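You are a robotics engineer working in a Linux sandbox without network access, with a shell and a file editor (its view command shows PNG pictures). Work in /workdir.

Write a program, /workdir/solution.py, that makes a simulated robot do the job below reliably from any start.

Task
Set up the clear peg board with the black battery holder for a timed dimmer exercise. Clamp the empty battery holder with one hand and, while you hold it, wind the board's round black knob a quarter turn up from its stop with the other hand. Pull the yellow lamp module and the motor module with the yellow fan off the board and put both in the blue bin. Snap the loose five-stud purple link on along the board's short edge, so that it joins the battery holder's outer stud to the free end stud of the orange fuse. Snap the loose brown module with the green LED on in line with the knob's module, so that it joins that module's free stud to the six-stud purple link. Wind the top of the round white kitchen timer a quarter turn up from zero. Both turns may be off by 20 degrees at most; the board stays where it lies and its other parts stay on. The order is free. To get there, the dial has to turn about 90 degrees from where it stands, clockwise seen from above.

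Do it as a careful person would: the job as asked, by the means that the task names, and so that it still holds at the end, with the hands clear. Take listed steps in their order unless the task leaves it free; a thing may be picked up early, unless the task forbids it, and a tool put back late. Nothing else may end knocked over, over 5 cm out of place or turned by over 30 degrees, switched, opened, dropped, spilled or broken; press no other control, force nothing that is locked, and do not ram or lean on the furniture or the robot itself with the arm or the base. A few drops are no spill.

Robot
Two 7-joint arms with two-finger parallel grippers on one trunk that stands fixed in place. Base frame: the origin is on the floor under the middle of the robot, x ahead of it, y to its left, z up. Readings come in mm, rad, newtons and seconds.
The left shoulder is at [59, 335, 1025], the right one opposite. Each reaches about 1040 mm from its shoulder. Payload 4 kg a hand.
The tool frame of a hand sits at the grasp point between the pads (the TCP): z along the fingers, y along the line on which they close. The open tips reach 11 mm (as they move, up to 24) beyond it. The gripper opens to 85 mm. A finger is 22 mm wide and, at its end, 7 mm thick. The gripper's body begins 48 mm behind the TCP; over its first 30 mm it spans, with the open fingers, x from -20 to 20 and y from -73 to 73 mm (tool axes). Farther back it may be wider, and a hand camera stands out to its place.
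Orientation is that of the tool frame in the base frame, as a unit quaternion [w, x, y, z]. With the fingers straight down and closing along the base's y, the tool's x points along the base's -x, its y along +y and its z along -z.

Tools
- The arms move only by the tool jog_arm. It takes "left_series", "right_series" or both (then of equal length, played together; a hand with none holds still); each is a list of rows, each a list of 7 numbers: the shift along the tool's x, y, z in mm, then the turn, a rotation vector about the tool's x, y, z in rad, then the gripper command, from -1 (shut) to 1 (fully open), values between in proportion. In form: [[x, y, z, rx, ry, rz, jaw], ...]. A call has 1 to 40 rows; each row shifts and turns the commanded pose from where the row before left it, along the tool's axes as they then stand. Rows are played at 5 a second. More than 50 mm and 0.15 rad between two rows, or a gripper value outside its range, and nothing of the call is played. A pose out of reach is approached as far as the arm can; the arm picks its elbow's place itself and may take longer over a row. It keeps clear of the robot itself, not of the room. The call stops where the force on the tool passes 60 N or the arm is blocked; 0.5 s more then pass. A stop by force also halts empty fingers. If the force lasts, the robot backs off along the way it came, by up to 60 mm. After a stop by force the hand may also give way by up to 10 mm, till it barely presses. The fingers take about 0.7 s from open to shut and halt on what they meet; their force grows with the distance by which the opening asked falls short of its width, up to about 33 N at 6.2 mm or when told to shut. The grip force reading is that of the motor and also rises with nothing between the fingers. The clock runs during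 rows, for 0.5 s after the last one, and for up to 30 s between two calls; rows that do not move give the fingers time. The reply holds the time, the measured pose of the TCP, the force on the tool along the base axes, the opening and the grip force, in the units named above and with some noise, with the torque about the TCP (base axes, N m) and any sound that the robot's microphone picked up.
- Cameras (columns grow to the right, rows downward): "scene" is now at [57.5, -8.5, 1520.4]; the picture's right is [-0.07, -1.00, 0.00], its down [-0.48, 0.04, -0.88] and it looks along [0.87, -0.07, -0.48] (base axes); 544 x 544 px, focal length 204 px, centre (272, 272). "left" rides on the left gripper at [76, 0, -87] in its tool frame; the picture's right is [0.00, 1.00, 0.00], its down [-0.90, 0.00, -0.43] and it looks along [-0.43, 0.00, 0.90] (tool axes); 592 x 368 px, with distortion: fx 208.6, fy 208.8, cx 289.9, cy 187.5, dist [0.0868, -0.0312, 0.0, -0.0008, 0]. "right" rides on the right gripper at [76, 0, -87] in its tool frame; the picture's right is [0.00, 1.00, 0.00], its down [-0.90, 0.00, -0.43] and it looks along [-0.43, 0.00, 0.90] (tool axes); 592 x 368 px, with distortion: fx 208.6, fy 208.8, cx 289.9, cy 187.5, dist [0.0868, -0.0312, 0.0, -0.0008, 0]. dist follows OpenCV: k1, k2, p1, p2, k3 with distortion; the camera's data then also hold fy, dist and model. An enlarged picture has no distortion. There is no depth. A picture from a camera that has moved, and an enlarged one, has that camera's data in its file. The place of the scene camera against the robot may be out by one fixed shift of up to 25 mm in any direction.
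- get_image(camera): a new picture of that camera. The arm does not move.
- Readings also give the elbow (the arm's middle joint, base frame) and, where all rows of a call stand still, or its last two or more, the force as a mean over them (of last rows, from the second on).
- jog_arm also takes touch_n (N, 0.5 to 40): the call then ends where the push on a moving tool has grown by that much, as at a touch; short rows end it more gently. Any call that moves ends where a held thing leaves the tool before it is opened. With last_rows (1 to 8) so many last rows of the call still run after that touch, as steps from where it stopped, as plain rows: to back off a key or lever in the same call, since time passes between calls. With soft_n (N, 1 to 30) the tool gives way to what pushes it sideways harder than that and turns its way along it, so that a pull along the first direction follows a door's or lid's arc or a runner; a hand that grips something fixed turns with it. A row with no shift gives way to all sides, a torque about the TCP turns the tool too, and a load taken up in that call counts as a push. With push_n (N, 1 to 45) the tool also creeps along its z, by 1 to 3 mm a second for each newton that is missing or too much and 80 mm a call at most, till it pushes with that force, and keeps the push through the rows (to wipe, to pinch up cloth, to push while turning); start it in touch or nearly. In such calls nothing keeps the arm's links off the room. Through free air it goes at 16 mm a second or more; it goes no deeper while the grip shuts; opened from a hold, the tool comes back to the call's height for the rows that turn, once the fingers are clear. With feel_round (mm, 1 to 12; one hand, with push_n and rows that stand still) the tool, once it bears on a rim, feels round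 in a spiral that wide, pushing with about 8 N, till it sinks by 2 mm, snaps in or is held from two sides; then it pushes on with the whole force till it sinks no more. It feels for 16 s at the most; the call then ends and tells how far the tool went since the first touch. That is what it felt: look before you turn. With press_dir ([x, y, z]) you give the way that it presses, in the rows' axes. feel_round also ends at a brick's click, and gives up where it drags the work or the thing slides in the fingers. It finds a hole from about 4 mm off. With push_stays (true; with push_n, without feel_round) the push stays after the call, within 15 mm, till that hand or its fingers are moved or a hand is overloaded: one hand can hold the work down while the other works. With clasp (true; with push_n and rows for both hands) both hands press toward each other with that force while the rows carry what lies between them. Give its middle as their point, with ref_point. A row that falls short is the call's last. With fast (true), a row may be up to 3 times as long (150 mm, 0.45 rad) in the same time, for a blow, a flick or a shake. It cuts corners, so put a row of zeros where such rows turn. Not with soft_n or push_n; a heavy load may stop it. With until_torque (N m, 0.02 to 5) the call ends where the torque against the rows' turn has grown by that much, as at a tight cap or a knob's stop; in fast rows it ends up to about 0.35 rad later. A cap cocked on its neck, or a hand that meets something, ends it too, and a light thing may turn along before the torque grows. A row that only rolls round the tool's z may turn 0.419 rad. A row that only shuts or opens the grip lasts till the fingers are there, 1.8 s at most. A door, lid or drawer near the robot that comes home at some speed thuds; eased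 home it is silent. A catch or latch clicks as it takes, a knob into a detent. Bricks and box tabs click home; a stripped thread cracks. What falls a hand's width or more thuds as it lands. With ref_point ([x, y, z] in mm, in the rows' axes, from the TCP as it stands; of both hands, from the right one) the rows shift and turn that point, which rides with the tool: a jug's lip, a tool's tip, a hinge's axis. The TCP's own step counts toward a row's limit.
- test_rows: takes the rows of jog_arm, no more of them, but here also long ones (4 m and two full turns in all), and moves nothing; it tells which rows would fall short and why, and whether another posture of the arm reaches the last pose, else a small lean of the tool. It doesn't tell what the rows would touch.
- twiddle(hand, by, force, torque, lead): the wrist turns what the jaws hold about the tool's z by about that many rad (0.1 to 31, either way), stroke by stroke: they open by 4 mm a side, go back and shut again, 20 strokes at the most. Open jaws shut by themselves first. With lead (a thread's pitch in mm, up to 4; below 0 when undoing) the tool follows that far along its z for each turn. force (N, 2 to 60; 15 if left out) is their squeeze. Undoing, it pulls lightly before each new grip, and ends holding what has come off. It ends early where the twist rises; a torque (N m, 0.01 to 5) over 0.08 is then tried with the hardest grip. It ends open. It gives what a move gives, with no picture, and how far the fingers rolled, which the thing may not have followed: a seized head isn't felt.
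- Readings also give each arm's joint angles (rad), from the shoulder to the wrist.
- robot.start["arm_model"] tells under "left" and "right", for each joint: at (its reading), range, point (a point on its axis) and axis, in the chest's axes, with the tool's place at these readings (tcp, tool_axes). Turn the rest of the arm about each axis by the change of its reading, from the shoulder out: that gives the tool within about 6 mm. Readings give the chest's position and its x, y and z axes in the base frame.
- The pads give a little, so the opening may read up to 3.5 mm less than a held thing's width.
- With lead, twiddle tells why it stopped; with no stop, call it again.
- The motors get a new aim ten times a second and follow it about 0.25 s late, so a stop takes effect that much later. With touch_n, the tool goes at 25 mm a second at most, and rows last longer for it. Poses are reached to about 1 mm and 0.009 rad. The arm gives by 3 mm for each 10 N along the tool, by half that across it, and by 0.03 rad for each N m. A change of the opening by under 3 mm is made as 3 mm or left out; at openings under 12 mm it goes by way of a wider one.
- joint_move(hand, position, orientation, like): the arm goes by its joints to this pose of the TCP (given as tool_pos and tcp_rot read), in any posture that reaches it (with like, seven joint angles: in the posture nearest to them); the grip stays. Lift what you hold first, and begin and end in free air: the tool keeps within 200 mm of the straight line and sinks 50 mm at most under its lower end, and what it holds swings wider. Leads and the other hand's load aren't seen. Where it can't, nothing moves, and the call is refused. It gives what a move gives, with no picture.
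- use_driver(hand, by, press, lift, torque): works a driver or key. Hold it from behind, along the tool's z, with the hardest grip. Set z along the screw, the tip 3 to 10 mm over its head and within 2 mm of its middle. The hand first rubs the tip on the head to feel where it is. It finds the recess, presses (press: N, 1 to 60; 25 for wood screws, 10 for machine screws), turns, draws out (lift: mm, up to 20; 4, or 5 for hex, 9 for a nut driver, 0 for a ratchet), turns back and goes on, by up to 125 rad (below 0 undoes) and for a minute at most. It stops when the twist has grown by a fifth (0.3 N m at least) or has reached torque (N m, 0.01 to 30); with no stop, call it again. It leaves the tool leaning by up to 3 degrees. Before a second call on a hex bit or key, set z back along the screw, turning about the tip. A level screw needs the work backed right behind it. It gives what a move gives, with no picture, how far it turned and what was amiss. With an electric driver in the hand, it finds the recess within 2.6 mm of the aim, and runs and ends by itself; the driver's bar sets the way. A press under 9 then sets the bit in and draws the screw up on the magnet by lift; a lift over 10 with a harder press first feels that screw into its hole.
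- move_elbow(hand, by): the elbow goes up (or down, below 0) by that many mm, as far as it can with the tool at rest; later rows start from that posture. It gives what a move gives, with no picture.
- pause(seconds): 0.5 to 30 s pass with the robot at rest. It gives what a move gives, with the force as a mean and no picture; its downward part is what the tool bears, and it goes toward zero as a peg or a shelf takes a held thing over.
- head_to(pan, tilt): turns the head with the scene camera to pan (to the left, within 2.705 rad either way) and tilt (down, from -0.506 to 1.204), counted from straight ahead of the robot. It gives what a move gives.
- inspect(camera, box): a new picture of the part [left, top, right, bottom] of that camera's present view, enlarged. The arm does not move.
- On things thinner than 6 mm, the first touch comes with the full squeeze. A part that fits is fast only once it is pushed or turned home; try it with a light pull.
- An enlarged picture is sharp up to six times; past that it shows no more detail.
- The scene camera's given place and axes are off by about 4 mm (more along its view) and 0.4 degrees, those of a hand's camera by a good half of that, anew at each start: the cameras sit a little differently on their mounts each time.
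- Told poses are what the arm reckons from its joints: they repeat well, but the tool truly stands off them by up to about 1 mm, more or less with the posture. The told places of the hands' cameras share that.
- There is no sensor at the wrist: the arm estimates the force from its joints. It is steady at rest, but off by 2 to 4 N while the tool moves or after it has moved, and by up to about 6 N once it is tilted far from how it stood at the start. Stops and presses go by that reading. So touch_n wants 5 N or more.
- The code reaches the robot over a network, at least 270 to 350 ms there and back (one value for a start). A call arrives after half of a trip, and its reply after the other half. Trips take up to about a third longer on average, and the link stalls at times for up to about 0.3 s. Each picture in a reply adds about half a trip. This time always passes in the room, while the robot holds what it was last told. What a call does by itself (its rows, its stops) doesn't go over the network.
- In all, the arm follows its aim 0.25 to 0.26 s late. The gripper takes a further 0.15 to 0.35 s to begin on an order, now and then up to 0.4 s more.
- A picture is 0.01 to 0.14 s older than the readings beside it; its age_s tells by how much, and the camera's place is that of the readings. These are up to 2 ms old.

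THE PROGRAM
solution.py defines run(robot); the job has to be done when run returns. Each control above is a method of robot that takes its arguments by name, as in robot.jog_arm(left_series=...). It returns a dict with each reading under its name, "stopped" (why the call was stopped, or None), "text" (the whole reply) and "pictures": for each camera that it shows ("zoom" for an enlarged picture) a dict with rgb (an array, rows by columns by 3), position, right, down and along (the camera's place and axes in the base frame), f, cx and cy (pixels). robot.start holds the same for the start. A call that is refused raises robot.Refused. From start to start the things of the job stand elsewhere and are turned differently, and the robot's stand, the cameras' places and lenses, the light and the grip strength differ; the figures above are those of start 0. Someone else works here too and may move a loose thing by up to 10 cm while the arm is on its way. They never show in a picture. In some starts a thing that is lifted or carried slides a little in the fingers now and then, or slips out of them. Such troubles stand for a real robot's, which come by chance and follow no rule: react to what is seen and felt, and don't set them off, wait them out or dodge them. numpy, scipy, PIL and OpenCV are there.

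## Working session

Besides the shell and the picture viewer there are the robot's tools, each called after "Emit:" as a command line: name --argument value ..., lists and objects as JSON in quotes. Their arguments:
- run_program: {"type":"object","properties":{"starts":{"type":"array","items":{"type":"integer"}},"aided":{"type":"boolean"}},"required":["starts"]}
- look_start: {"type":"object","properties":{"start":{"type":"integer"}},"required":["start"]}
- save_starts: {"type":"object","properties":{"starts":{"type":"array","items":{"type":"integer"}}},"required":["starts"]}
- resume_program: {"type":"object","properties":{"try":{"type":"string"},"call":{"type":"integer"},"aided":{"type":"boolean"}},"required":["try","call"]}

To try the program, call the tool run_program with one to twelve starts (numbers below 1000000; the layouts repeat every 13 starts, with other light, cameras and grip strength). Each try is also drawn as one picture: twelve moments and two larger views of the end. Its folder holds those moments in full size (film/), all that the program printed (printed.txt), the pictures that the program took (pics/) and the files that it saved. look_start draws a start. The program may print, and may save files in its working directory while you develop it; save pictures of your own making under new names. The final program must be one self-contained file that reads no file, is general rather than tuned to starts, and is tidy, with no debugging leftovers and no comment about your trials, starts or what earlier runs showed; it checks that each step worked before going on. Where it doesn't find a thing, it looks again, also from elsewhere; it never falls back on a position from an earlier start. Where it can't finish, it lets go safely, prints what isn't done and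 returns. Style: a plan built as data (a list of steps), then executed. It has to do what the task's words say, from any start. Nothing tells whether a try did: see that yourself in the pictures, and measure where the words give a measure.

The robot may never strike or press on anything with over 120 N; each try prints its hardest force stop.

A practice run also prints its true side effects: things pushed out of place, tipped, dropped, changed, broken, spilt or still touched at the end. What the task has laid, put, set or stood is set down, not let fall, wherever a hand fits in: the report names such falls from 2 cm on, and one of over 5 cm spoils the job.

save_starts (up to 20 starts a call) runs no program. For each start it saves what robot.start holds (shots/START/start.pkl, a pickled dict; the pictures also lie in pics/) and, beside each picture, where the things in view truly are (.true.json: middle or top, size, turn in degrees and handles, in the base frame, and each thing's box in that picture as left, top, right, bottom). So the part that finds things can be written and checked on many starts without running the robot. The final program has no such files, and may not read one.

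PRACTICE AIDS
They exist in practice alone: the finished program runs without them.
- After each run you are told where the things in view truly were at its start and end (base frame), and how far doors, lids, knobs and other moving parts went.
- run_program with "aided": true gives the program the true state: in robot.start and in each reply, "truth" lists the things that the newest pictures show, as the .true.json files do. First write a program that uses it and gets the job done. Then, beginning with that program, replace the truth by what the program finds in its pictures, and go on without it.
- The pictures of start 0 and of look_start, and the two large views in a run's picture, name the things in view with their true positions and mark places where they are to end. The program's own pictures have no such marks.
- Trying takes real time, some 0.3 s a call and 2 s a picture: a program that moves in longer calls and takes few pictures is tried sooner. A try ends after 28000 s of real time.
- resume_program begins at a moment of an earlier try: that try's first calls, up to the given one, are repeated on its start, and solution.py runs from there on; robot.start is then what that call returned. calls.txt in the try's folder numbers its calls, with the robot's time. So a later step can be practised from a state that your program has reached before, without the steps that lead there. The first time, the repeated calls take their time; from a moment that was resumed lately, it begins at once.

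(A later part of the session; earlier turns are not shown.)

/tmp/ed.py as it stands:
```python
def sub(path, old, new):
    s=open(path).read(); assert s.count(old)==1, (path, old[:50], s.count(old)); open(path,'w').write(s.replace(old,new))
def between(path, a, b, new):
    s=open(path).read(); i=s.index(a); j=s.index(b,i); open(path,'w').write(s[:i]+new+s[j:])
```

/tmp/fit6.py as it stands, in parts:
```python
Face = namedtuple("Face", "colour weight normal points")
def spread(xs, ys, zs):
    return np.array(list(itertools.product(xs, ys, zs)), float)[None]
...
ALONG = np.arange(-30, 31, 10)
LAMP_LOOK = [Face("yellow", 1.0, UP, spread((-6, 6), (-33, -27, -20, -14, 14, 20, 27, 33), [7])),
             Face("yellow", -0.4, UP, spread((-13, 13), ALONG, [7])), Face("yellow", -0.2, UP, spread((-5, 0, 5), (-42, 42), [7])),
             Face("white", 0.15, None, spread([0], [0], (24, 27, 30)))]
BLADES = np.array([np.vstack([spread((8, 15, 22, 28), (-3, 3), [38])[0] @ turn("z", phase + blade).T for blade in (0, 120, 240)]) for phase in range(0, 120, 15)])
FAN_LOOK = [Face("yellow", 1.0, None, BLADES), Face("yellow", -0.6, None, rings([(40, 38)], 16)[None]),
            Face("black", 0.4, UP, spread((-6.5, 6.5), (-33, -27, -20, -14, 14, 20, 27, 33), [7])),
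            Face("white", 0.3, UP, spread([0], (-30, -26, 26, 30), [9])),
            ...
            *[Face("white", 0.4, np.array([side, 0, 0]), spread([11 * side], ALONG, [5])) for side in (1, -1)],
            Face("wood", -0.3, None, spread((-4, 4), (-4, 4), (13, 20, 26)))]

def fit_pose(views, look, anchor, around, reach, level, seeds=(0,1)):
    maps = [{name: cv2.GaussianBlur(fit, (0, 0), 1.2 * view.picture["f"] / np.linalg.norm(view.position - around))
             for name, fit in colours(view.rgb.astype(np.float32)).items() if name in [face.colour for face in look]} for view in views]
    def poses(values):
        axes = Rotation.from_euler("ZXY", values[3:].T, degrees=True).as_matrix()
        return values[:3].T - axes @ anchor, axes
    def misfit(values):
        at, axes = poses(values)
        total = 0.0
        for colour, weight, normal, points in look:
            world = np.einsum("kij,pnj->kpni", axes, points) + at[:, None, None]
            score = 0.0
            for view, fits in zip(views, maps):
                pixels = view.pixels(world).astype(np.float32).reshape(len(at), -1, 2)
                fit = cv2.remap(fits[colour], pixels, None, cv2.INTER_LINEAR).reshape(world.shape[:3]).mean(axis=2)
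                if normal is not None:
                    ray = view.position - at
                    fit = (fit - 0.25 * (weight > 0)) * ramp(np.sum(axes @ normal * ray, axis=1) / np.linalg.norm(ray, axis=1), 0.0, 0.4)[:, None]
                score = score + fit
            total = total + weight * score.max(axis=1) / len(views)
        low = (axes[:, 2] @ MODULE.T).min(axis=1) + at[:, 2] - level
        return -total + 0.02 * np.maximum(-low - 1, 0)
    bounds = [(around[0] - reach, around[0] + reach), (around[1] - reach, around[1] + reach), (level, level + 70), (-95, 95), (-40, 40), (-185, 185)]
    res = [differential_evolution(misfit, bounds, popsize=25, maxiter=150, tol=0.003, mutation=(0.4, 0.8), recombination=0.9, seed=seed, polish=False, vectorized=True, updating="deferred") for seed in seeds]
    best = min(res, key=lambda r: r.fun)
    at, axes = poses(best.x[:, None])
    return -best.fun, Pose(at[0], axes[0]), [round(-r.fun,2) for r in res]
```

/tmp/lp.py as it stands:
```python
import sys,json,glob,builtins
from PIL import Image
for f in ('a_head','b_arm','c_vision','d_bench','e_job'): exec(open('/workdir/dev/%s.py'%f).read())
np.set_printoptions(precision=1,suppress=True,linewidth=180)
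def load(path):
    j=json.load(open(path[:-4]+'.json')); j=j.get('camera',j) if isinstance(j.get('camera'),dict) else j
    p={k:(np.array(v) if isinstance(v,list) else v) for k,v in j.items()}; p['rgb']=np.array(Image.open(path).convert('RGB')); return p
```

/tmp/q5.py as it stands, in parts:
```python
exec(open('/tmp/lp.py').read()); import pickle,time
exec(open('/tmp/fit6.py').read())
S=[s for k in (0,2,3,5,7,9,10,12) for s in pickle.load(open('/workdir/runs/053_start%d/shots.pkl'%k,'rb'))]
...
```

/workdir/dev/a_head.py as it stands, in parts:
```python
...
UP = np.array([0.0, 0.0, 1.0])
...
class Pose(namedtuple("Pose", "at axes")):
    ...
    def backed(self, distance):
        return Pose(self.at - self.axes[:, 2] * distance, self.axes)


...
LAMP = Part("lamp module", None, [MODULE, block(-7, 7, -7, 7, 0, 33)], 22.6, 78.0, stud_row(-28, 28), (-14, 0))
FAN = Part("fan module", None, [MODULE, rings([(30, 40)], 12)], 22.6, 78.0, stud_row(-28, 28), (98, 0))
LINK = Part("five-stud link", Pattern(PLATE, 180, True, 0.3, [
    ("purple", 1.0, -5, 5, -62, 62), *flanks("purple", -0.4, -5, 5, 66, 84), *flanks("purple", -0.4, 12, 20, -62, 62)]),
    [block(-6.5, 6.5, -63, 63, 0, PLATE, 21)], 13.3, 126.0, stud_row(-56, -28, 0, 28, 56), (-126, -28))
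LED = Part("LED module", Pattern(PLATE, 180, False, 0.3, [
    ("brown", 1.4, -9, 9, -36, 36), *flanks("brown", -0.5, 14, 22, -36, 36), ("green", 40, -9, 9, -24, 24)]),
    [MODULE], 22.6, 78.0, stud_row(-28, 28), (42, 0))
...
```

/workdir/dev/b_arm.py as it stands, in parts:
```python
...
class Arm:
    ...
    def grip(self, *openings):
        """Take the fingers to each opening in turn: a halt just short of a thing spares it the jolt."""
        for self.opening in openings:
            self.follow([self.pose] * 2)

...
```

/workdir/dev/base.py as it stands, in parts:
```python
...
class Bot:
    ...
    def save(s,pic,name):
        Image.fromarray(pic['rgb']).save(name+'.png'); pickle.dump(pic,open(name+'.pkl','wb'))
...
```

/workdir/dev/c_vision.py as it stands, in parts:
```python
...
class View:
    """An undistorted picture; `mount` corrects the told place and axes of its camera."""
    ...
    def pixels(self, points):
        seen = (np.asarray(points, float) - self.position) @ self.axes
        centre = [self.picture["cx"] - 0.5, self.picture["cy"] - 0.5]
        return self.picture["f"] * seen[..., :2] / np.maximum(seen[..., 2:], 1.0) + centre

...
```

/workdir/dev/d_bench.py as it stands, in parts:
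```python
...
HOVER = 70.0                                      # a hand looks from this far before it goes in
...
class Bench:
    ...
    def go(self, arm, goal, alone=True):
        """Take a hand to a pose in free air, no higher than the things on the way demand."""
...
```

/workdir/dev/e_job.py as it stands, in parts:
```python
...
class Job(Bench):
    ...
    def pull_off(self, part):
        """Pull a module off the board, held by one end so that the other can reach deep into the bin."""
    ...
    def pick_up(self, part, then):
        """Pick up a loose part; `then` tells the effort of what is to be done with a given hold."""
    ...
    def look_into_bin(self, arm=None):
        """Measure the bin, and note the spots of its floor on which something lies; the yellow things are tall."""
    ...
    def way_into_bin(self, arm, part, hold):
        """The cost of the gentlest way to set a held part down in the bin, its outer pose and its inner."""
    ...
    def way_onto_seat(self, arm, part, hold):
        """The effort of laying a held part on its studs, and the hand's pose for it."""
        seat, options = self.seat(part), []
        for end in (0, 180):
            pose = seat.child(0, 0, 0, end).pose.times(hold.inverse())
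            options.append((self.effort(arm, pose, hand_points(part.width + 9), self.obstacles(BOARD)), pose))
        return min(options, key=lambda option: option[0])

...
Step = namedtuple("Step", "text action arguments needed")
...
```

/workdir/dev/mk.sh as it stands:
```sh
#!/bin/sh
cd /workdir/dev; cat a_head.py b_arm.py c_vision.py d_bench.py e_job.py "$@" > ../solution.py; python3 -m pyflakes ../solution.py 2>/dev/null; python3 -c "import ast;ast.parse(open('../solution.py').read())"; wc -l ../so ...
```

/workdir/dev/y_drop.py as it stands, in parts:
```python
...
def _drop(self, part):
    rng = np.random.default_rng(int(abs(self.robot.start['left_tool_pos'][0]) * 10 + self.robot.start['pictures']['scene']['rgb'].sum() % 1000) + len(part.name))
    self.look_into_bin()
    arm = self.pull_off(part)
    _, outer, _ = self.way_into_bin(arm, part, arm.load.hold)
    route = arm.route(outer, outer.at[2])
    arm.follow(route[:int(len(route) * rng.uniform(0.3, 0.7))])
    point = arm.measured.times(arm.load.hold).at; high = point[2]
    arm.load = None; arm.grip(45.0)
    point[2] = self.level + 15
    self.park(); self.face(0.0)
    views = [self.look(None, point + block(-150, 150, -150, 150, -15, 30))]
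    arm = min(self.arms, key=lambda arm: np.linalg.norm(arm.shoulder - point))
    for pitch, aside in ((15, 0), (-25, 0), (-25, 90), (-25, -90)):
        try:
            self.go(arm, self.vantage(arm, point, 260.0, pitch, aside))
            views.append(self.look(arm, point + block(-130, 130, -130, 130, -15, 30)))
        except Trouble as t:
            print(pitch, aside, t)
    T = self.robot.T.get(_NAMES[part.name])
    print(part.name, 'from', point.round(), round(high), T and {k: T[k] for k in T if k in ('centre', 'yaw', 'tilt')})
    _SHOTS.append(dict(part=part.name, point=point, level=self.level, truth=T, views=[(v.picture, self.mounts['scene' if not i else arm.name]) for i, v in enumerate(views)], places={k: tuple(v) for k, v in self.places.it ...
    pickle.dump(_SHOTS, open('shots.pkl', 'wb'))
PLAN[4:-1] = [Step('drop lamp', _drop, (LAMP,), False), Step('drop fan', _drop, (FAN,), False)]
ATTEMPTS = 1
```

View /tmp/b.png

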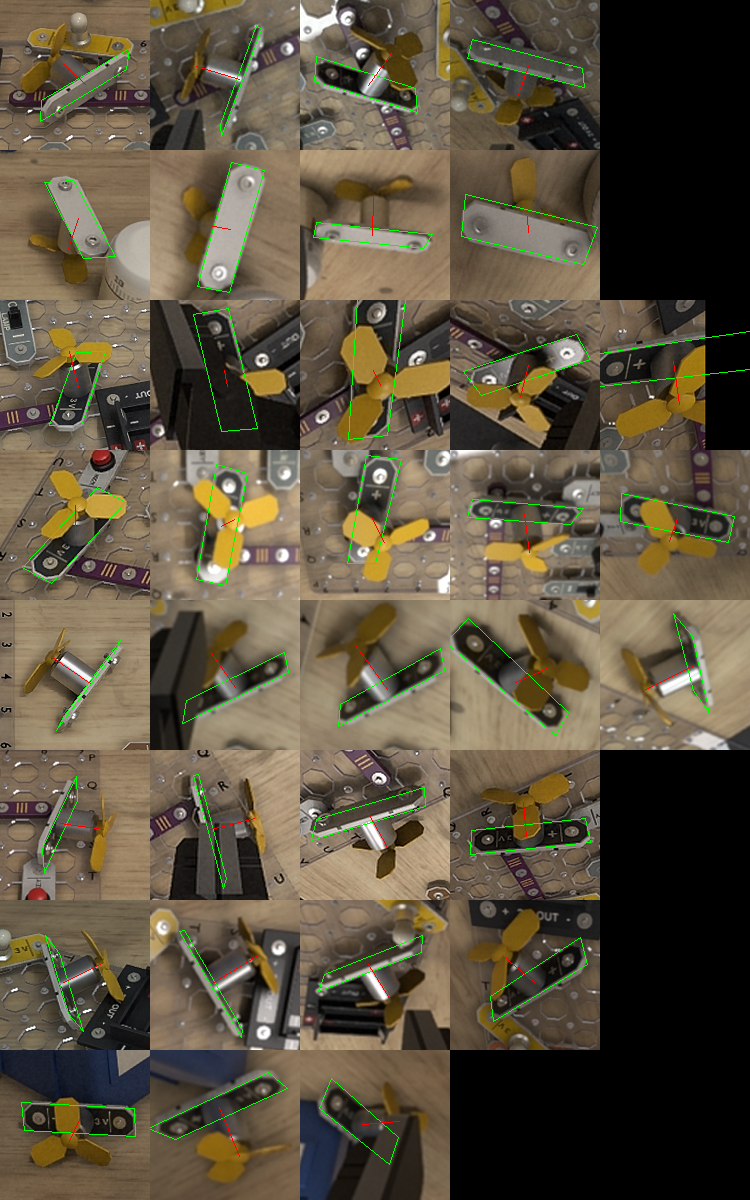

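```bash
cd /workdir/runs; python3 - <<'E'
exec(open('/tmp/ed.py').read())
f='/tmp/fit6.py'
between(f,'LAMP_LOOK = [','BLADES =','''def module_faces(colour, weight):
    return [Face(colour, weight, UP, spread((-6.5, 6.5), (-33, -27, -20, -14, 14, 20, 27, 33), [7])),
            Face("white", 0.3, UP, spread([0], (-30, -26, 26, 30), [9])),
            Face("white", 0.5, -UP, spread((-8, 0, 8), (-34, -20, -7, 7, 20, 34), [2.5])),
            Face("white", -0.3, -UP, spread((-15, 15), ALONG, [2.5])),
            *[Face("white", 0.4, np.array([side, 0, 0]), spread([11 * side], ALONG, [5])) for side in (1, -1)]]
LAMP_LOOK = module_faces("yellow", 1.4) + [Face("yellow", -0.4, UP, spread((-13, 13), ALONG, [7])), Face("wood", -0.3, None, spread((-2, 2), (-2, 2), (13, 20, 27)))]
''')
between(f,'            Face("black", 0.4','            Face("wood", -0.3, None, spread((-4','            *module_faces("black", 0.4),\n')
sub(f,'''(-95, 95), (-40, 40), (-185, 185)]''','''(-185, 185), (-40, 40)]''')
sub(f,'''differential_evolution(misfit, bounds,''','''differential_evolution(misfit, bounds + [rolls],''')
sub(f,'''seed=seed,''','''seed=0,''')
sub(f,'''for seed in seeds]''','''for rolls in ((-30, 30), (30, 75), (70, 130), (130, 200))]''')
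sub(f,"[round(-r.fun,2) for r in res]","[round(-float(r.fun),2) for r in res]")
E
python3 /tmp/q5.py
cd /workdir/dev; python3 - <<'E'
exec(open('/tmp/ed.py').read())
s=open('y_drop.py').read()
s=s.replace('''    self.look_into_bin()
    arm = self.pull_off(part)
    _, outer, _ = self.way_into_bin(arm, part, arm.load.hold)
    route = arm.route(outer, outer.at[2])
    arm.follow(route[:int(len(route) * rng.uniform(0.3, 0.7))])
''','''    arm = self.pick_up(part, self.way_onto_seat)
    outer = self.way_onto_seat(arm, part, arm.load.hold)[1].backed(HOVER)
    follow = arm.follow
    arm.follow = lambda poses: follow(poses[:max(1, int(len(poses) * rng.uniform(0.3, 1.0)))])
    self.go(arm, outer)
    del arm.follow
''').replace("Step('drop lamp', _drop, (LAMP,), False), Step('drop fan', _drop, (FAN,), False)","Step('drop link', _drop, (LINK,), False), Step('drop led', _drop, (LED,), False)").replace("((15, 0), (-25, 0), (-25, 90), (-25, -90))","((35, 0), (-10, 80), (-10, -80))").replace("arm.grip(45.0)","arm.grip(35.0)")
open('y_drop2.py','w').write(s)
E
./mk.sh y_drop2.py z_debug.py
```

```text
lamp module 4 [0.77, 0.11, 0.05, 0.03] err [ 1.  -0.8 -1.5] tilt 10 12 yaw 0 3.3s
lamp module 4 [0.8, 0.02, -0.05, -0.05] err [-0.5  2.1 -1.6] tilt 1 0 yaw -1 5.0s
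lamp module 4 [0.72, 0.4, -0.11, -0.09] err [-1.1 -1.  -0.6] tilt 1 0 yaw 0 1.4s
lamp module 4 [0.53, 0.09, 0.11, 0.1] err [ 0.7 -0.7  0.6] tilt 5 0 yaw -1 1.5s
lamp module 4 [0.81, 0.65, 0.2, 0.03] err [-0.7 -0.8 -0.6] tilt 20 18 yaw -1 1.6s
lamp module 5 [0.58, 0.39, 0.05, 0.04] err [ 0.2  0.4 -0.6] tilt 15 16 yaw 1 1.9s
lamp module 4 [0.46, 0.03, -0.0, -0.11] err [ 0.2 -1.2 -2. ] tilt 18 15 yaw -1 2.6s
lamp module 4 [0.51, 0.17, 0.11, 0.15] err [ 0.5 -0.3 -1.6] tilt 4 5 yaw 0 1.7s
fan module 4 [0.45, 0.77, 0.83, 0.38] err [-0.3 -0.5 -0.1] tilt 80 83 yaw 2 2.2s
fan module 4 [0.24, 0.26, 0.26, 0.81] err [-1.8  0.4 -1.3] tilt 173 180 yaw 1 2.7s
fan module 5 [0.85, 0.7, 0.5, 0.53] err [-0.2 -0.3 -0.7] tilt 19 18 yaw -1 2.8s
fan module 5 [1.04, 0.84, 0.64, 0.75] err [ 0.6  0.2 -0.3] tilt 14 13 yaw 0 2.6s
fan module 5 [0.09, 0.75, 0.52, 0.52] err [-0.1 -1.6  0. ] tilt 75 77 yaw -2 4.3s
fan module 4 [0.18, 0.62, 0.77, 0.46] err [-0.1  1.   0.2] tilt 86 86 yaw 0 3.5s
fan module 4 [0.42, 0.85, 0.84, 0.36] err [ 0.2 -0.6 -0.5] tilt 68 71 yaw 1 3.3s
fan module 3 [0.16, 0.68, 0.72, 0.5] err [ 1.7  0.  -2.1] tilt 81 77 yaw 1 3.2s
1554 ../solution.py
```

Emit:
run_program --starts '[1,4,6,8,10,11]' --aided true

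```text
start 1: the program ran to its end; ended at 213 s after 103 calls; force stops 0; side effects: rail a tipped; green led tipped; picture: runs/054_start1/film.png
truly, at the start (base frame, mm): battery holder middle [669.0, 200.0, 915.0], turned -90.0 degrees; dimmer knob middle [564.0, 60.0, 924.0], turned to 0.0 degrees (shut 0.0, open 270.0); lamp module middle [620.0, 116.0, 928.0], turned -90.0 degrees; spares bin middle [907.0, 59.0, 962.0], turned -150.0 degrees; fan motor middle [620.0, 4.0, 929.0], turned -90.0 degrees; practice board middle [620.0, 102.0, 904.0], turned -90.0 degrees; dial middle [748.0, -242.0, 948.0], turned to 0.0 degrees (shut 0.0, open 355.0); green led module middle [520.0, -118.0, 906.0], turned 0.0 degrees; medium link middle [536.0, 144.0, 917.0], turned -90.0 degrees; fuse module middle [536.0, 200.0, 910.0], turned -90.0 degrees; medium link middle [536.0, 32.0, 917.0], turned -90.0 degrees; fan key middle [564.0, 4.0, 920.0], slid to -0.0 (shut 0.0, open 3.0); push key module middle [564.0, 4.0, 911.0], turned -90.0 degrees; fan middle [620.0, 4.0, 950.0], turned to -0.0 degrees (shut 0.0, open 360.0); battery middle [576.0, -246.0, 911.0], turned 0.0 degrees; lamp switch module middle [564.0, 116.0, 910.0], turned -90.0 degrees
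truly, at the end (base frame, mm): battery holder middle [669.0, 200.0, 915.0], turned -90.0 degrees; dimmer knob middle [564.0, 60.0, 924.0], turned to 0.0 degrees (shut 0.0, open 270.0); lamp module middle [620.0, 116.0, 928.0], turned -90.0 degrees; spares bin middle [907.0, 59.0, 962.0], turned -150.0 degrees; fan motor middle [620.0, 4.0, 929.0], turned -90.0 degrees; practice board middle [620.0, 102.0, 904.0], turned -90.0 degrees; dial middle [748.0, -242.0, 948.0], turned to 0.0 degrees (shut 0.0, open 355.0); magnifying glass middle [498.0, 580.0, 909.0], turned -80.0 degrees; battery middle [570.0, -360.0, 911.0], turned -4.0 degrees; battery middle [586.0, -322.0, 911.0], turned 2.0 degrees; battery tray middle [578.0, -303.0, 910.0], turned 0.0 degrees; battery middle [585.0, -284.0, 911.0], turned 2.0 degrees; battery middle [576.0, -246.0, 911.0], turned 0.0 degrees; microfibre cloth middle [554.0, -716.0, 903.0], its own corners [[383.0, -552.0, 903.0], [392.0, -876.0, 904.0], [715.0, -873.0, 903.0], [706.0, -550.0, 905.0]], 100% lying open; fuse module middle [536.0, 200.0, 910.0], turned -90.0 degrees
truly, parts that move: dimmer knob turns from 0 (shut) to 270 (open) degrees: 0 at the start, 0 to 0 on the way, 0 at the end; dial turns from 0 (shut) to 355 (open) degrees: 0 at the start, 0 to 0 on the way, 0 at the end; fan key slides from 0 (shut) to 3 (open) mm: -0 at the start, -0 to -0 on the way, -0 at the end; fan turns from 0 (shut) to 360 (open) degrees: -0 at the start, -0 to 36.9 on the way, 36.9 at the end; lamp switch slides from 0 (shut) to 6 (open) mm: 0 at the start, 0 to 0 on the way, 0 at the end; front bay spring slides from 0 (shut) to 3 (open) mm: -0 at the start, -0 to -0 on the way, -0 at the end; left side bench drawer slides from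 0 (shut) to 415 (open) mm: 0 at the start, 0 to 0 on the way, 0 at the end; back bay spring slides from 0 (shut) to 3 (open) mm: -0 at the start, -0 to -0 on the way, -0 at the end
131 five-stud link from [633. 287. 915.] 959 {'centre': [644.0, 303.0, 905.0], 'yaw': -134.0, 'tilt': 155}
207 LED module from [589.   6. 915.] 972 {'centre': [580.0, 14.0, 919.0], 'yaw': -148.0, 'tilt': 159}
213 All steps are done.
sounds

start 4: the program ran to its end; ended at 184 s after 73 calls; force stops 0; side effects: none; picture: runs/054_start4/film.png
truly, at the start (base frame, mm): battery holder middle [429.0, 131.0, 915.0], turned -44.0 degrees; dimmer knob middle [459.0, -42.0, 924.0], turned to 0.0 degrees (shut 0.0, open 270.0); lamp module middle [457.0, 38.0, 928.0], turned -43.0 degrees; spares bin middle [870.0, -93.0, 962.0], turned -160.0 degrees; fan motor middle [538.0, -39.0, 929.0], turned -43.0 degrees; practice board middle [467.0, 28.0, 904.0], turned -43.0 degrees; dial middle [747.0, -395.0, 948.0], turned to 0.0 degrees (shut 0.0, open 355.0); fuse module middle [338.0, 35.0, 910.0], turned -43.0 degrees; medium link middle [379.0, -4.0, 917.0], turned -43.0 degrees; lamp switch module middle [418.0, -3.0, 910.0], turned -43.0 degrees; six-stud link middle [507.0, 29.0, 910.0], turned -43.0 degrees; fan middle [538.0, -39.0, 950.0], turned to -0.0 degrees (shut 0.0, open 360.0); dimmer module middle [459.0, -42.0, 911.0], turned -43.0 degrees; medium link middle [460.0, -81.0, 917.0], turned -43.0 degrees; fan key middle [500.0, -80.0, 920.0], slid to -0.0 (shut 0.0, open 3.0); push key module middle [500.0, -80.0, 911.0], turned -43.0 degrees
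truly, at the end (base frame, mm): battery holder middle [429.0, 131.0, 915.0], turned -44.0 degrees; dimmer knob middle [459.0, -42.0, 924.0], turned to 0.0 degrees (shut 0.0, open 270.0); lamp module middle [457.0, 38.0, 928.0], turned -44.0 degrees; spares bin middle [870.0, -93.0, 962.0], turned -160.0 degrees; fan motor middle [538.0, -40.0, 929.0], turned -44.0 degrees; practice board middle [467.0, 28.0, 904.0], turned -44.0 degrees; dial middle [747.0, -395.0, 948.0], turned to 0.0 degrees (shut 0.0, open 355.0); magnifying glass middle [448.0, 580.0, 909.0], turned -80.0 degrees; battery middle [581.0, -492.0, 911.0], turned -4.0 degrees; battery middle [597.0, -454.0, 911.0], turned 2.0 degrees; battery tray middle [589.0, -435.0, 910.0], turned 0.0 degrees; battery middle [596.0, -416.0, 911.0], turned 2.0 degrees; battery middle [587.0, -378.0, 911.0], turned 0.0 degrees; microfibre cloth middle [504.0, -716.0, 903.0], its own corners [[333.0, -552.0, 903.0], [342.0, -876.0, 904.0], [665.0, -873.0, 903.0], [656.0, -550.0, 905.0]], 100% lying open
truly, parts that move: dimmer knob turns from 0 (shut) to 270 (open) degrees: 0 at the start, 0 to 0 on the way, 0 at the end; dial turns from 0 (shut) to 355 (open) degrees: 0 at the start, 0 to 0 on the way, 0 at the end; fan turns from 0 (shut) to 360 (open) degrees: -0 at the start, -0 to 4 on the way, 4 at the end; fan key slides from 0 (shut) to 3 (open) mm: -0 at the start, -0 to -0 on the way, -0 at the end; lamp switch slides from 0 (shut) to 6 (open) mm: 0 at the start, 0 to 0 on the way, 0 at the end; front bay spring slides from 0 (shut) to 3 (open) mm: -0 at the start, -0 to -0 on the way, -0 at the end; back bay spring slides from 0 (shut) to 3 (open) mm: -0 at the start, -0 to -0 on the way, -0 at the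 end; left side bench drawer slides from 0 (shut) to 415 (open) mm: 0 at the start, 0 to 0 on the way, 0 at the end
134 five-stud link from [507. 136. 914.] 966 {'centre': [510.0, 138.0, 908.0], 'yaw': -20.0, 'tilt': 3}
179 LED module from [501. -33. 914.] 977 {'centre': [498.0, -31.0, 914.0], 'yaw': -16.0, 'tilt': 13}
184 All steps are done.
sounds thud@158

start 6: the program ran to its end; ended at 185 s after 73 calls; force stops 0; side effects: green led tipped; picture: runs/054_start6/film.png
truly, at the start (base frame, mm): battery holder middle [706.0, 118.0, 915.0], turned -90.0 degrees; dimmer knob middle [601.0, -22.0, 924.0], turned to 0.0 degrees (shut 0.0, open 270.0); lamp module middle [657.0, 34.0, 928.0], turned -90.0 degrees; spares bin middle [894.0, -32.0, 962.0], turned -169.0 degrees; fan motor middle [657.0, -78.0, 929.0], turned -90.0 degrees; practice board middle [657.0, 20.0, 904.0], turned -90.0 degrees; dial middle [851.0, -308.0, 948.0], turned to 0.0 degrees (shut 0.0, open 355.0); fuse module middle [573.0, 118.0, 910.0], turned -90.0 degrees; medium link middle [573.0, 62.0, 917.0], turned -90.0 degrees; green led module middle [557.0, -200.0, 906.0], turned 0.0 degrees; medium link middle [573.0, -50.0, 917.0], turned -90.0 degrees; lamp switch module middle [601.0, 34.0, 910.0], turned -90.0 degrees; push key module middle [601.0, -78.0, 911.0], turned -90.0 degrees; fan middle [657.0, -78.0, 950.0], turned to -0.0 degrees (shut 0.0, open 360.0); dimmer module middle [601.0, -22.0, 911.0], turned -90.0 degrees; battery middle [613.0, -328.0, 911.0], turned 0.0 degrees
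truly, at the end (base frame, mm): battery holder middle [706.0, 118.0, 915.0], turned -90.0 degrees; dimmer knob middle [601.0, -22.0, 924.0], turned to 0.0 degrees (shut 0.0, open 270.0); lamp module middle [657.0, 34.0, 928.0], turned -90.0 degrees; spares bin middle [894.0, -32.0, 962.0], turned -169.0 degrees; fan motor middle [657.0, -78.0, 929.0], turned -90.0 degrees; practice board middle [657.0, 20.0, 904.0], turned -90.0 degrees; dial middle [851.0, -308.0, 948.0], turned to 0.0 degrees (shut 0.0, open 355.0); magnifying glass middle [498.0, 630.0, 909.0], turned -80.0 degrees; battery middle [607.0, -442.0, 911.0], turned -4.0 degrees; microfibre cloth middle [554.0, -666.0, 903.0], its own corners [[383.0, -502.0, 903.0], [392.0, -826.0, 904.0], [715.0, -823.0, 903.0], [706.0, -500.0, 905.0]], 100% lying open; battery middle [623.0, -404.0, 911.0], turned 2.0 degrees; battery tray middle [615.0, -385.0, 910.0], turned 0.0 degrees; battery middle [622.0, -366.0, 911.0], turned 2.0 degrees; battery middle [613.0, -328.0, 911.0], turned 0.0 degrees
truly, parts that move: dimmer knob turns from 0 (shut) to 270 (open) degrees: 0 at the start, 0 to 0 on the way, 0 at the end; dial turns from 0 (shut) to 355 (open) degrees: 0 at the start, 0 to 0 on the way, 0 at the end; fan turns from 0 (shut) to 360 (open) degrees: -0 at the start, -0 to -0 on the way, -0 at the end; lamp switch slides from 0 (shut) to 6 (open) mm: 0 at the start, 0 to 0 on the way, 0 at the end; fan key slides from 0 (shut) to 3 (open) mm: -0 at the start, -0 to -0 on the way, -0 at the end; front bay spring slides from 0 (shut) to 3 (open) mm: -0 at the start, -0 to -0 on the way, -0 at the end; left side bench drawer slides from 0 (shut) to 415 (open) mm: 0 at the start, 0 to 0 on the way,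 0 at the end; back bay spring slides from 0 (shut) to 3 (open) mm: -0 at the start, -0 to -0 on the way, -0 at the end
135 five-stud link from [664. 198. 915.] 963 {'centre': [665.0, 199.0, 906.0], 'yaw': 55.0, 'tilt': 11}
180 LED module from [ 601. -118.  915.] 969 {'centre': [606.0, -131.0, 908.0], 'yaw': 135.0, 'tilt': 166}
185 All steps are done.
sounds

start 8: the program ran to its end; ended at 176 s after 72 calls; force stops 0; side effects: none; picture: runs/054_start8/film.png
truly, at the start (base frame, mm): battery holder middle [573.0, 273.0, 915.0], turned -93.0 degrees; dimmer knob middle [462.0, 138.0, 924.0], turned to 0.0 degrees (shut 0.0, open 270.0); lamp module middle [521.0, 191.0, 928.0], turned -93.0 degrees; spares bin middle [911.0, 1.0, 962.0], turned -67.0 degrees; fan motor middle [515.0, 79.0, 929.0], turned -93.0 degrees; practice board middle [520.0, 177.0, 904.0], turned -93.0 degrees; dial middle [644.0, -70.0, 948.0], turned to 0.0 degrees (shut 0.0, open 355.0); fan middle [515.0, 79.0, 950.0], turned to -0.0 degrees (shut 0.0, open 360.0); fan key middle [459.0, 82.0, 920.0], slid to -0.0 (shut 0.0, open 3.0); green led module middle [520.0, -92.0, 906.0], turned 0.0 degrees; push key module middle [459.0, 82.0, 911.0], turned -93.0 degrees; medium link middle [433.0, 111.0, 917.0], turned -93.0 degrees; dimmer module middle [462.0, 138.0, 911.0], turned -93.0 degrees; medium link middle [438.0, 223.0, 917.0], turned -93.0 degrees; fuse module middle [441.0, 279.0, 910.0], turned -93.0 degrees; lamp switch module middle [465.0, 194.0, 910.0], turned -93.0 degrees
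truly, at the end (base frame, mm): battery holder middle [573.0, 273.0, 915.0], turned -93.0 degrees; dimmer knob middle [462.0, 138.0, 924.0], turned to 0.0 degrees (shut 0.0, open 270.0); lamp module middle [521.0, 191.0, 928.0], turned -93.0 degrees; spares bin middle [911.0, 1.0, 962.0], turned -67.0 degrees; fan motor middle [515.0, 79.0, 929.0], turned -93.0 degrees; practice board middle [520.0, 177.0, 904.0], turned -93.0 degrees; dial middle [644.0, -70.0, 948.0], turned to 0.0 degrees (shut 0.0, open 355.0); fuse module middle [441.0, 279.0, 910.0], turned -93.0 degrees; magnifying glass middle [498.0, 630.0, 909.0], turned -80.0 degrees; five-stud link middle [498.0, 304.0, 918.0], turned 87.0 degrees; medium link middle [438.0, 223.0, 917.0], turned -93.0 degrees; battery middle [570.0, -334.0, 911.0], turned -4.0 degrees; lamp switch middle [462.0, 194.0, 917.0], slid to 0.0 (shut 0.0, open 6.0); lamp switch module middle [465.0, 194.0, 910.0], turned -93.0 degrees; microfibre cloth middle [554.0, -666.0, 903.0], its own corners [[383.0, -502.0, 903.0], [392.0, -826.0, 904.0], [715.0, -823.0, 903.0], [706.0, -500.0, 905.0]], 100% lying open; back bay spring middle [594.0, 297.0, 920.0], slid to -0.0 (shut 0.0, open 3.0)
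truly, parts that move: dimmer knob turns from 0 (shut) to 270 (open) degrees: 0 at the start, 0 to 0 on the way, 0 at the end; dial turns from 0 (shut) to 355 (open) degrees: 0 at the start, 0 to 0 on the way, 0 at the end; fan turns from 0 (shut) to 360 (open) degrees: -0 at the start, -0 to 13.2 on the way, 13.2 at the end; fan key slides from 0 (shut) to 3 (open) mm: -0 at the start, -0 to -0 on the way, -0 at the end; lamp switch slides from 0 (shut) to 6 (open) mm: 0 at the start, 0 to 0 on the way, 0 at the end; back bay spring slides from 0 (shut) to 3 (open) mm: -0 at the start, -0 to -0 on the way, -0 at the end; front bay spring slides from 0 (shut) to 3 (open) mm: -0 at the start, -0 to -0 on the way, -0 at the end; left side bench drawer slides from 0 (shut) to 415 (open) mm: 0 at the start, 0 to 0 on the way, 0 at the end
131 five-stud link from [498. 304. 914.] 981 {'centre': [498.0, 304.0, 918.0], 'yaw': 87.0, 'tilt': 0}
171 LED module from [519. 116. 914.] 979 {'centre': [521.0, 118.0, 918.0], 'yaw': 78.0, 'tilt': 0}
176 All steps are done.
sounds

start 10: the program ran to its end; ended at 215 s after 102 calls; force stops 0; side effects: none; picture: runs/054_start10/film.png
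truly, at the start (base frame, mm): battery holder middle [564.0, 70.0, 915.0], turned 159.0 degrees; dimmer knob middle [471.0, 218.0, 924.0], turned to 0.0 degrees (shut 0.0, open 270.0); lamp module middle [503.0, 146.0, 928.0], turned 159.0 degrees; spares bin middle [797.0, 186.0, 962.0], turned -4.0 degrees; fan motor middle [399.0, 187.0, 929.0], turned 159.0 degrees; practice board middle [490.0, 151.0, 904.0], turned 159.0 degrees; dial middle [815.0, 4.0, 948.0], turned to 0.0 degrees (shut 0.0, open 355.0); fan middle [399.0, 187.0, 950.0], turned to -0.0 degrees (shut 0.0, open 360.0); fan key middle [419.0, 239.0, 920.0], slid to -0.0 (shut 0.0, open 3.0); push key module middle [419.0, 239.0, 911.0], turned 159.0 degrees; green led module middle [470.0, -57.0, 906.0], turned 0.0 degrees; medium link middle [455.0, 255.0, 917.0], turned 159.0 degrees; dimmer module middle [471.0, 218.0, 911.0], turned 159.0 degrees; six-stud link middle [454.0, 135.0, 910.0], turned 159.0 degrees; battery middle [526.0, -185.0, 911.0], turned 0.0 degrees; lamp switch module middle [523.0, 198.0, 910.0], turned 159.0 degrees
truly, at the end (base frame, mm): battery holder middle [564.0, 70.0, 915.0], turned 159.0 degrees; dimmer knob middle [471.0, 218.0, 924.0], turned to 0.0 degrees (shut 0.0, open 270.0); lamp module middle [503.0, 146.0, 928.0], turned 159.0 degrees; spares bin middle [797.0, 186.0, 962.0], turned -4.0 degrees; fan motor middle [399.0, 187.0, 929.0], turned 159.0 degrees; practice board middle [490.0, 151.0, 904.0], turned 159.0 degrees; dial middle [815.0, 4.0, 948.0], turned to 0.0 degrees (shut 0.0, open 355.0); magnifying glass middle [448.0, 630.0, 909.0], turned -80.0 degrees; fan key middle [419.0, 239.0, 920.0], slid to -0.0 (shut 0.0, open 3.0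); medium link middle [455.0, 255.0, 917.0], turned 159.0 degrees; push key module middle [419.0, 239.0, 911.0], turned 159.0 degrees; fan middle [399.0, 187.0, 950.0], turned to -0.0 degrees (shut 0.0, open 360.0); battery middle [520.0, -299.0, 911.0], turned -4.0 degrees; microfibre cloth middle [504.0, -666.0, 903.0], its own corners [[333.0, -502.0, 903.0], [342.0, -826.0, 904.0], [665.0, -823.0, 903.0], [656.0, -500.0, 905.0]], 100% lying open; dimmer module middle [471.0, 218.0, 911.0], turned 159.0 degrees; battery middle [536.0, -261.0, 911.0], turned 2.0 degrees
truly, parts that move: dimmer knob turns from 0 (shut) to 270 (open) degrees: 0 at the start, 0 to 0 on the way, 0 at the end; dial turns from 0 (shut) to 355 (open) degrees: 0 at the start, 0 to 0 on the way, 0 at the end; fan turns from 0 (shut) to 360 (open) degrees: -0 at the start, -0 to -0 on the way, -0 at the end; fan key slides from 0 (shut) to 3 (open) mm: -0 at the start, -0 to -0 on the way, -0 at the end; lamp switch slides from 0 (shut) to 6 (open) mm: 0 at the start, 0 to 0 on the way, 0 at the end; front bay spring slides from 0 (shut) to 3 (open) mm: -0 at the start, -0 to -0 on the way, -0 at the end; left side bench drawer slides from 0 (shut) to 415 (open) mm: 0 at the start, 0 to 0 on the way, 0 at the end; back bay spring slides from 0 (shut) to 3 (open) mm: -0 at the start, -0 to -0 on the way, -0 at the end
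133 five-stud link from [612. 200. 915.] 972 {'centre': [612.0, 201.0, 917.0], 'yaw': -15.0, 'tilt': 0}
209 LED module from [453. 133. 915.] 975 {'centre': [453.0, 134.0, 915.0], 'yaw': -19.0, 'tilt': 0}
214 All steps are done.
sounds

start 11: the program ran to its end; ended at 173 s after 72 calls; force stops 0; side effects: none; picture: runs/054_start11/film.png
truly, at the start (base frame, mm): battery holder middle [590.0, 168.0, 915.0], turned -90.0 degrees; dimmer knob middle [485.0, 28.0, 924.0], turned to 0.0 degrees (shut 0.0, open 270.0); lamp module middle [541.0, 84.0, 928.0], turned -90.0 degrees; spares bin middle [766.0, 292.0, 962.0], turned 6.0 degrees; fan motor middle [541.0, -28.0, 929.0], turned -90.0 degrees; practice board middle [541.0, 70.0, 904.0], turned -90.0 degrees; dial middle [764.0, -139.0, 948.0], turned to 0.0 degrees (shut 0.0, open 355.0); medium link middle [457.0, 112.0, 917.0], turned -90.0 degrees; fuse module middle [457.0, 168.0, 910.0], turned -90.0 degrees; lamp switch module middle [485.0, 84.0, 910.0], turned -90.0 degrees; green led module middle [441.0, -150.0, 906.0], turned 0.0 degrees; fan middle [541.0, -28.0, 950.0], turned to -0.0 degrees (shut 0.0, open 360.0); medium link middle [457.0, 0.0, 917.0], turned -90.0 degrees; fan key middle [485.0, -28.0, 920.0], slid to -0.0 (shut 0.0, open 3.0); dimmer module middle [485.0, 28.0, 911.0], turned -90.0 degrees; push key module middle [485.0, -28.0, 911.0], turned -90.0 degrees
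truly, at the end (base frame, mm): battery holder middle [590.0, 168.0, 915.0], turned -90.0 degrees; dimmer knob middle [485.0, 28.0, 924.0], turned to 0.0 degrees (shut 0.0, open 270.0); lamp module middle [541.0, 84.0, 928.0], turned -90.0 degrees; spares bin middle [766.0, 292.0, 962.0], turned 6.0 degrees; fan motor middle [541.0, -28.0, 929.0], turned -90.0 degrees; practice board middle [541.0, 70.0, 904.0], turned -90.0 degrees; dial middle [764.0, -139.0, 948.0], turned to 0.0 degrees (shut 0.0, open 355.0); battery middle [491.0, -392.0, 911.0], turned -4.0 degrees; battery middle [507.0, -354.0, 911.0], turned 2.0 degrees; magnifying glass middle [448.0, 680.0, 909.0], turned -80.0 degrees; battery tray middle [499.0, -335.0, 910.0], turned 0.0 degrees; battery middle [506.0, -316.0, 911.0], turned 2.0 degrees; microfibre cloth middle [504.0, -616.0, 903.0], its own corners [[333.0, -452.0, 903.0], [342.0, -776.0, 904.0], [665.0, -773.0, 903.0], [656.0, -450.0, 905.0]], 100% lying open; battery middle [497.0, -278.0, 911.0], turned 0.0 degrees; fuse module middle [457.0, 168.0, 910.0], turned -90.0 degrees; five-stud link middle [553.0, 245.0, 906.0], turned 60.0 degrees
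truly, parts that move: dimmer knob turns from 0 (shut) to 270 (open) degrees: 0 at the start, 0 to 0 on the way, 0 at the end; dial turns from 0 (shut) to 355 (open) degrees: 0 at the start, 0 to 0 on the way, 0 at the end; fan turns from 0 (shut) to 360 (open) degrees: -0 at the start, -0 to 45 on the way, 45 at the end; fan key slides from 0 (shut) to 3 (open) mm: -0 at the start, -0 to -0 on the way, -0 at the end; lamp switch slides from 0 (shut) to 6 (open) mm: 0 at the start, 0 to 0 on the way, 0 at the end; front bay spring slides from 0 (shut) to 3 (open) mm: -0 at the start, -0 to -0 on the way, -0 at the end; left side bench drawer slides from 0 (shut) to 415 (open) mm: 0 at the start, 0 to 0 on the way, 0 at the end; back bay spring slides from 0 (shut) to 3 (open) mm: -0 at the start, -0 to -0 on the way, -0 at the end
129 five-stud link from [544. 241. 914.] 965 {'centre': [553.0, 245.0, 906.0], 'yaw': 60.0, 'tilt': 9}
168 LED module from [503. -41. 914.] 968 {'centre': [495.0, -48.0, 919.0], 'yaw': 24.0, 'tilt': 21}
172 All steps are done.
sounds
```

```bash
cd /workdir/runs; cat > /tmp/q4.py <<'E'
exec(open('/tmp/lp.py').read()); import pickle
S=[s for k in (1,4,6,8,10,11) for s in pickle.load(open('/workdir/runs/054_start%d/shots.pkl'%k,'rb'))]
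cols=[]
for name in ('five-stud link','LED module'):
    rows=[]
    for s in S:
        if s['part']!=name: continue
        c=np.array(s['truth']['centre']); row=[]
        for p,m in s['views']:
            v=View(p,m); q=v.pixels(c); r=(72 if 'link' in name else 52)*p['f']/np.linalg.norm(v.position-c)
            M=np.array([[r/80,0,q[0]-r],[0,r/80,q[1]-r]])
            row.append(cv2.warpAffine(v.rgb,M,(160,160),flags=cv2.INTER_CUBIC|cv2.WARP_INVERSE_MAP))
        row+=[np.zeros((160,160,3),np.uint8)]*(4-len(row)); rows.append(np.hstack(row))
    cols.append(np.vstack(rows))
Image.fromarray(np.hstack(cols)).save('/tmp/a.png')
E
python3 /tmp/q4.py; for k in 1 10; do grep -E "SURVEY|MEASURE|==" 054_start$k/log.txt | awk '$2>80' | cut -c1-420 | sed 's/array//g; s/  */ /g' | head -14; done
```

```text
 37 84.2 SURVEY {'blue bin': ([914.5, 59.5, 899.6, 209.8]), 'red bin': ([ 897. , -565. , 899.6, 267. ]), 'kitchen timer': ([ 743. , -241.5, 899.6, 0. ]), 'five-stud link': ([645.5, 310.5, 899.6, 0. ]), 'LED module': (None, dtype=object)}
 37 84.2 == drop link 
 39 97.7 MEASURE l five-stud link ok [649.9 313.1 899.1 -0.1] truth ([650.0, 312.0, 905.0], 0.0, 0, None)
 54 130.7 == drop led 
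 61 135.1 SURVEY {'LED module': (None, dtype=object)}
 69 140.5 SURVEY {'LED module': (None, dtype=object)}
 77 146.6 SURVEY {'LED module': (None, dtype=object)}
 79 154.9 SURVEY {'LED module': (None, dtype=object)}
 81 158.7 SURVEY {'LED module': (None, dtype=object)}
 83 162.7 SURVEY {'LED module': ([ 519.5, -117. , 899.6, -3. ])}
 85 169.1 MEASURE l LED module ok [ 519.7 -116.8 899.1 -0.1] truth ([520.0, -118.0, 906.0], 0.0, 0, None)
102 207.3 == take the hands clear 
 37 84.5 SURVEY {'blue bin': ([801.5, 189. , 899.5, 356.5]), 'red bin': ([ 851.5, -514.5, 899.5, 267. ]), 'kitchen timer': ([812. , 3. , 899.5, 0. ]), 'five-stud link': ([594.5, 370.5, 899.5, 0. ]), 'LED module': (None, dtype=object)}
 37 84.5 == drop link 
 39 98.1 MEASURE l five-stud link ok [601.2 372.1 899.2 -0.3] truth ([600.0, 373.0, 905.0], 0.0, 0, None)
 54 132.9 == drop led 
 61 137.6 SURVEY {'LED module': (None, dtype=object)}
 69 143.6 SURVEY {'LED module': (None, dtype=object)}
 77 149.5 SURVEY {'LED module': (None, dtype=object)}
 79 158.4 SURVEY {'LED module': (None, dtype=object)}
 81 162.8 SURVEY {'LED module': ([470. , -58.5, 899.5, 3. ])}
 84 172.0 MEASURE r LED module ok [469. -57.9 899.5 0.4] truth ([470.0, -57.0, 906.0], 0.0, 0, None)
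101 209.3 == take the hands clear 
```

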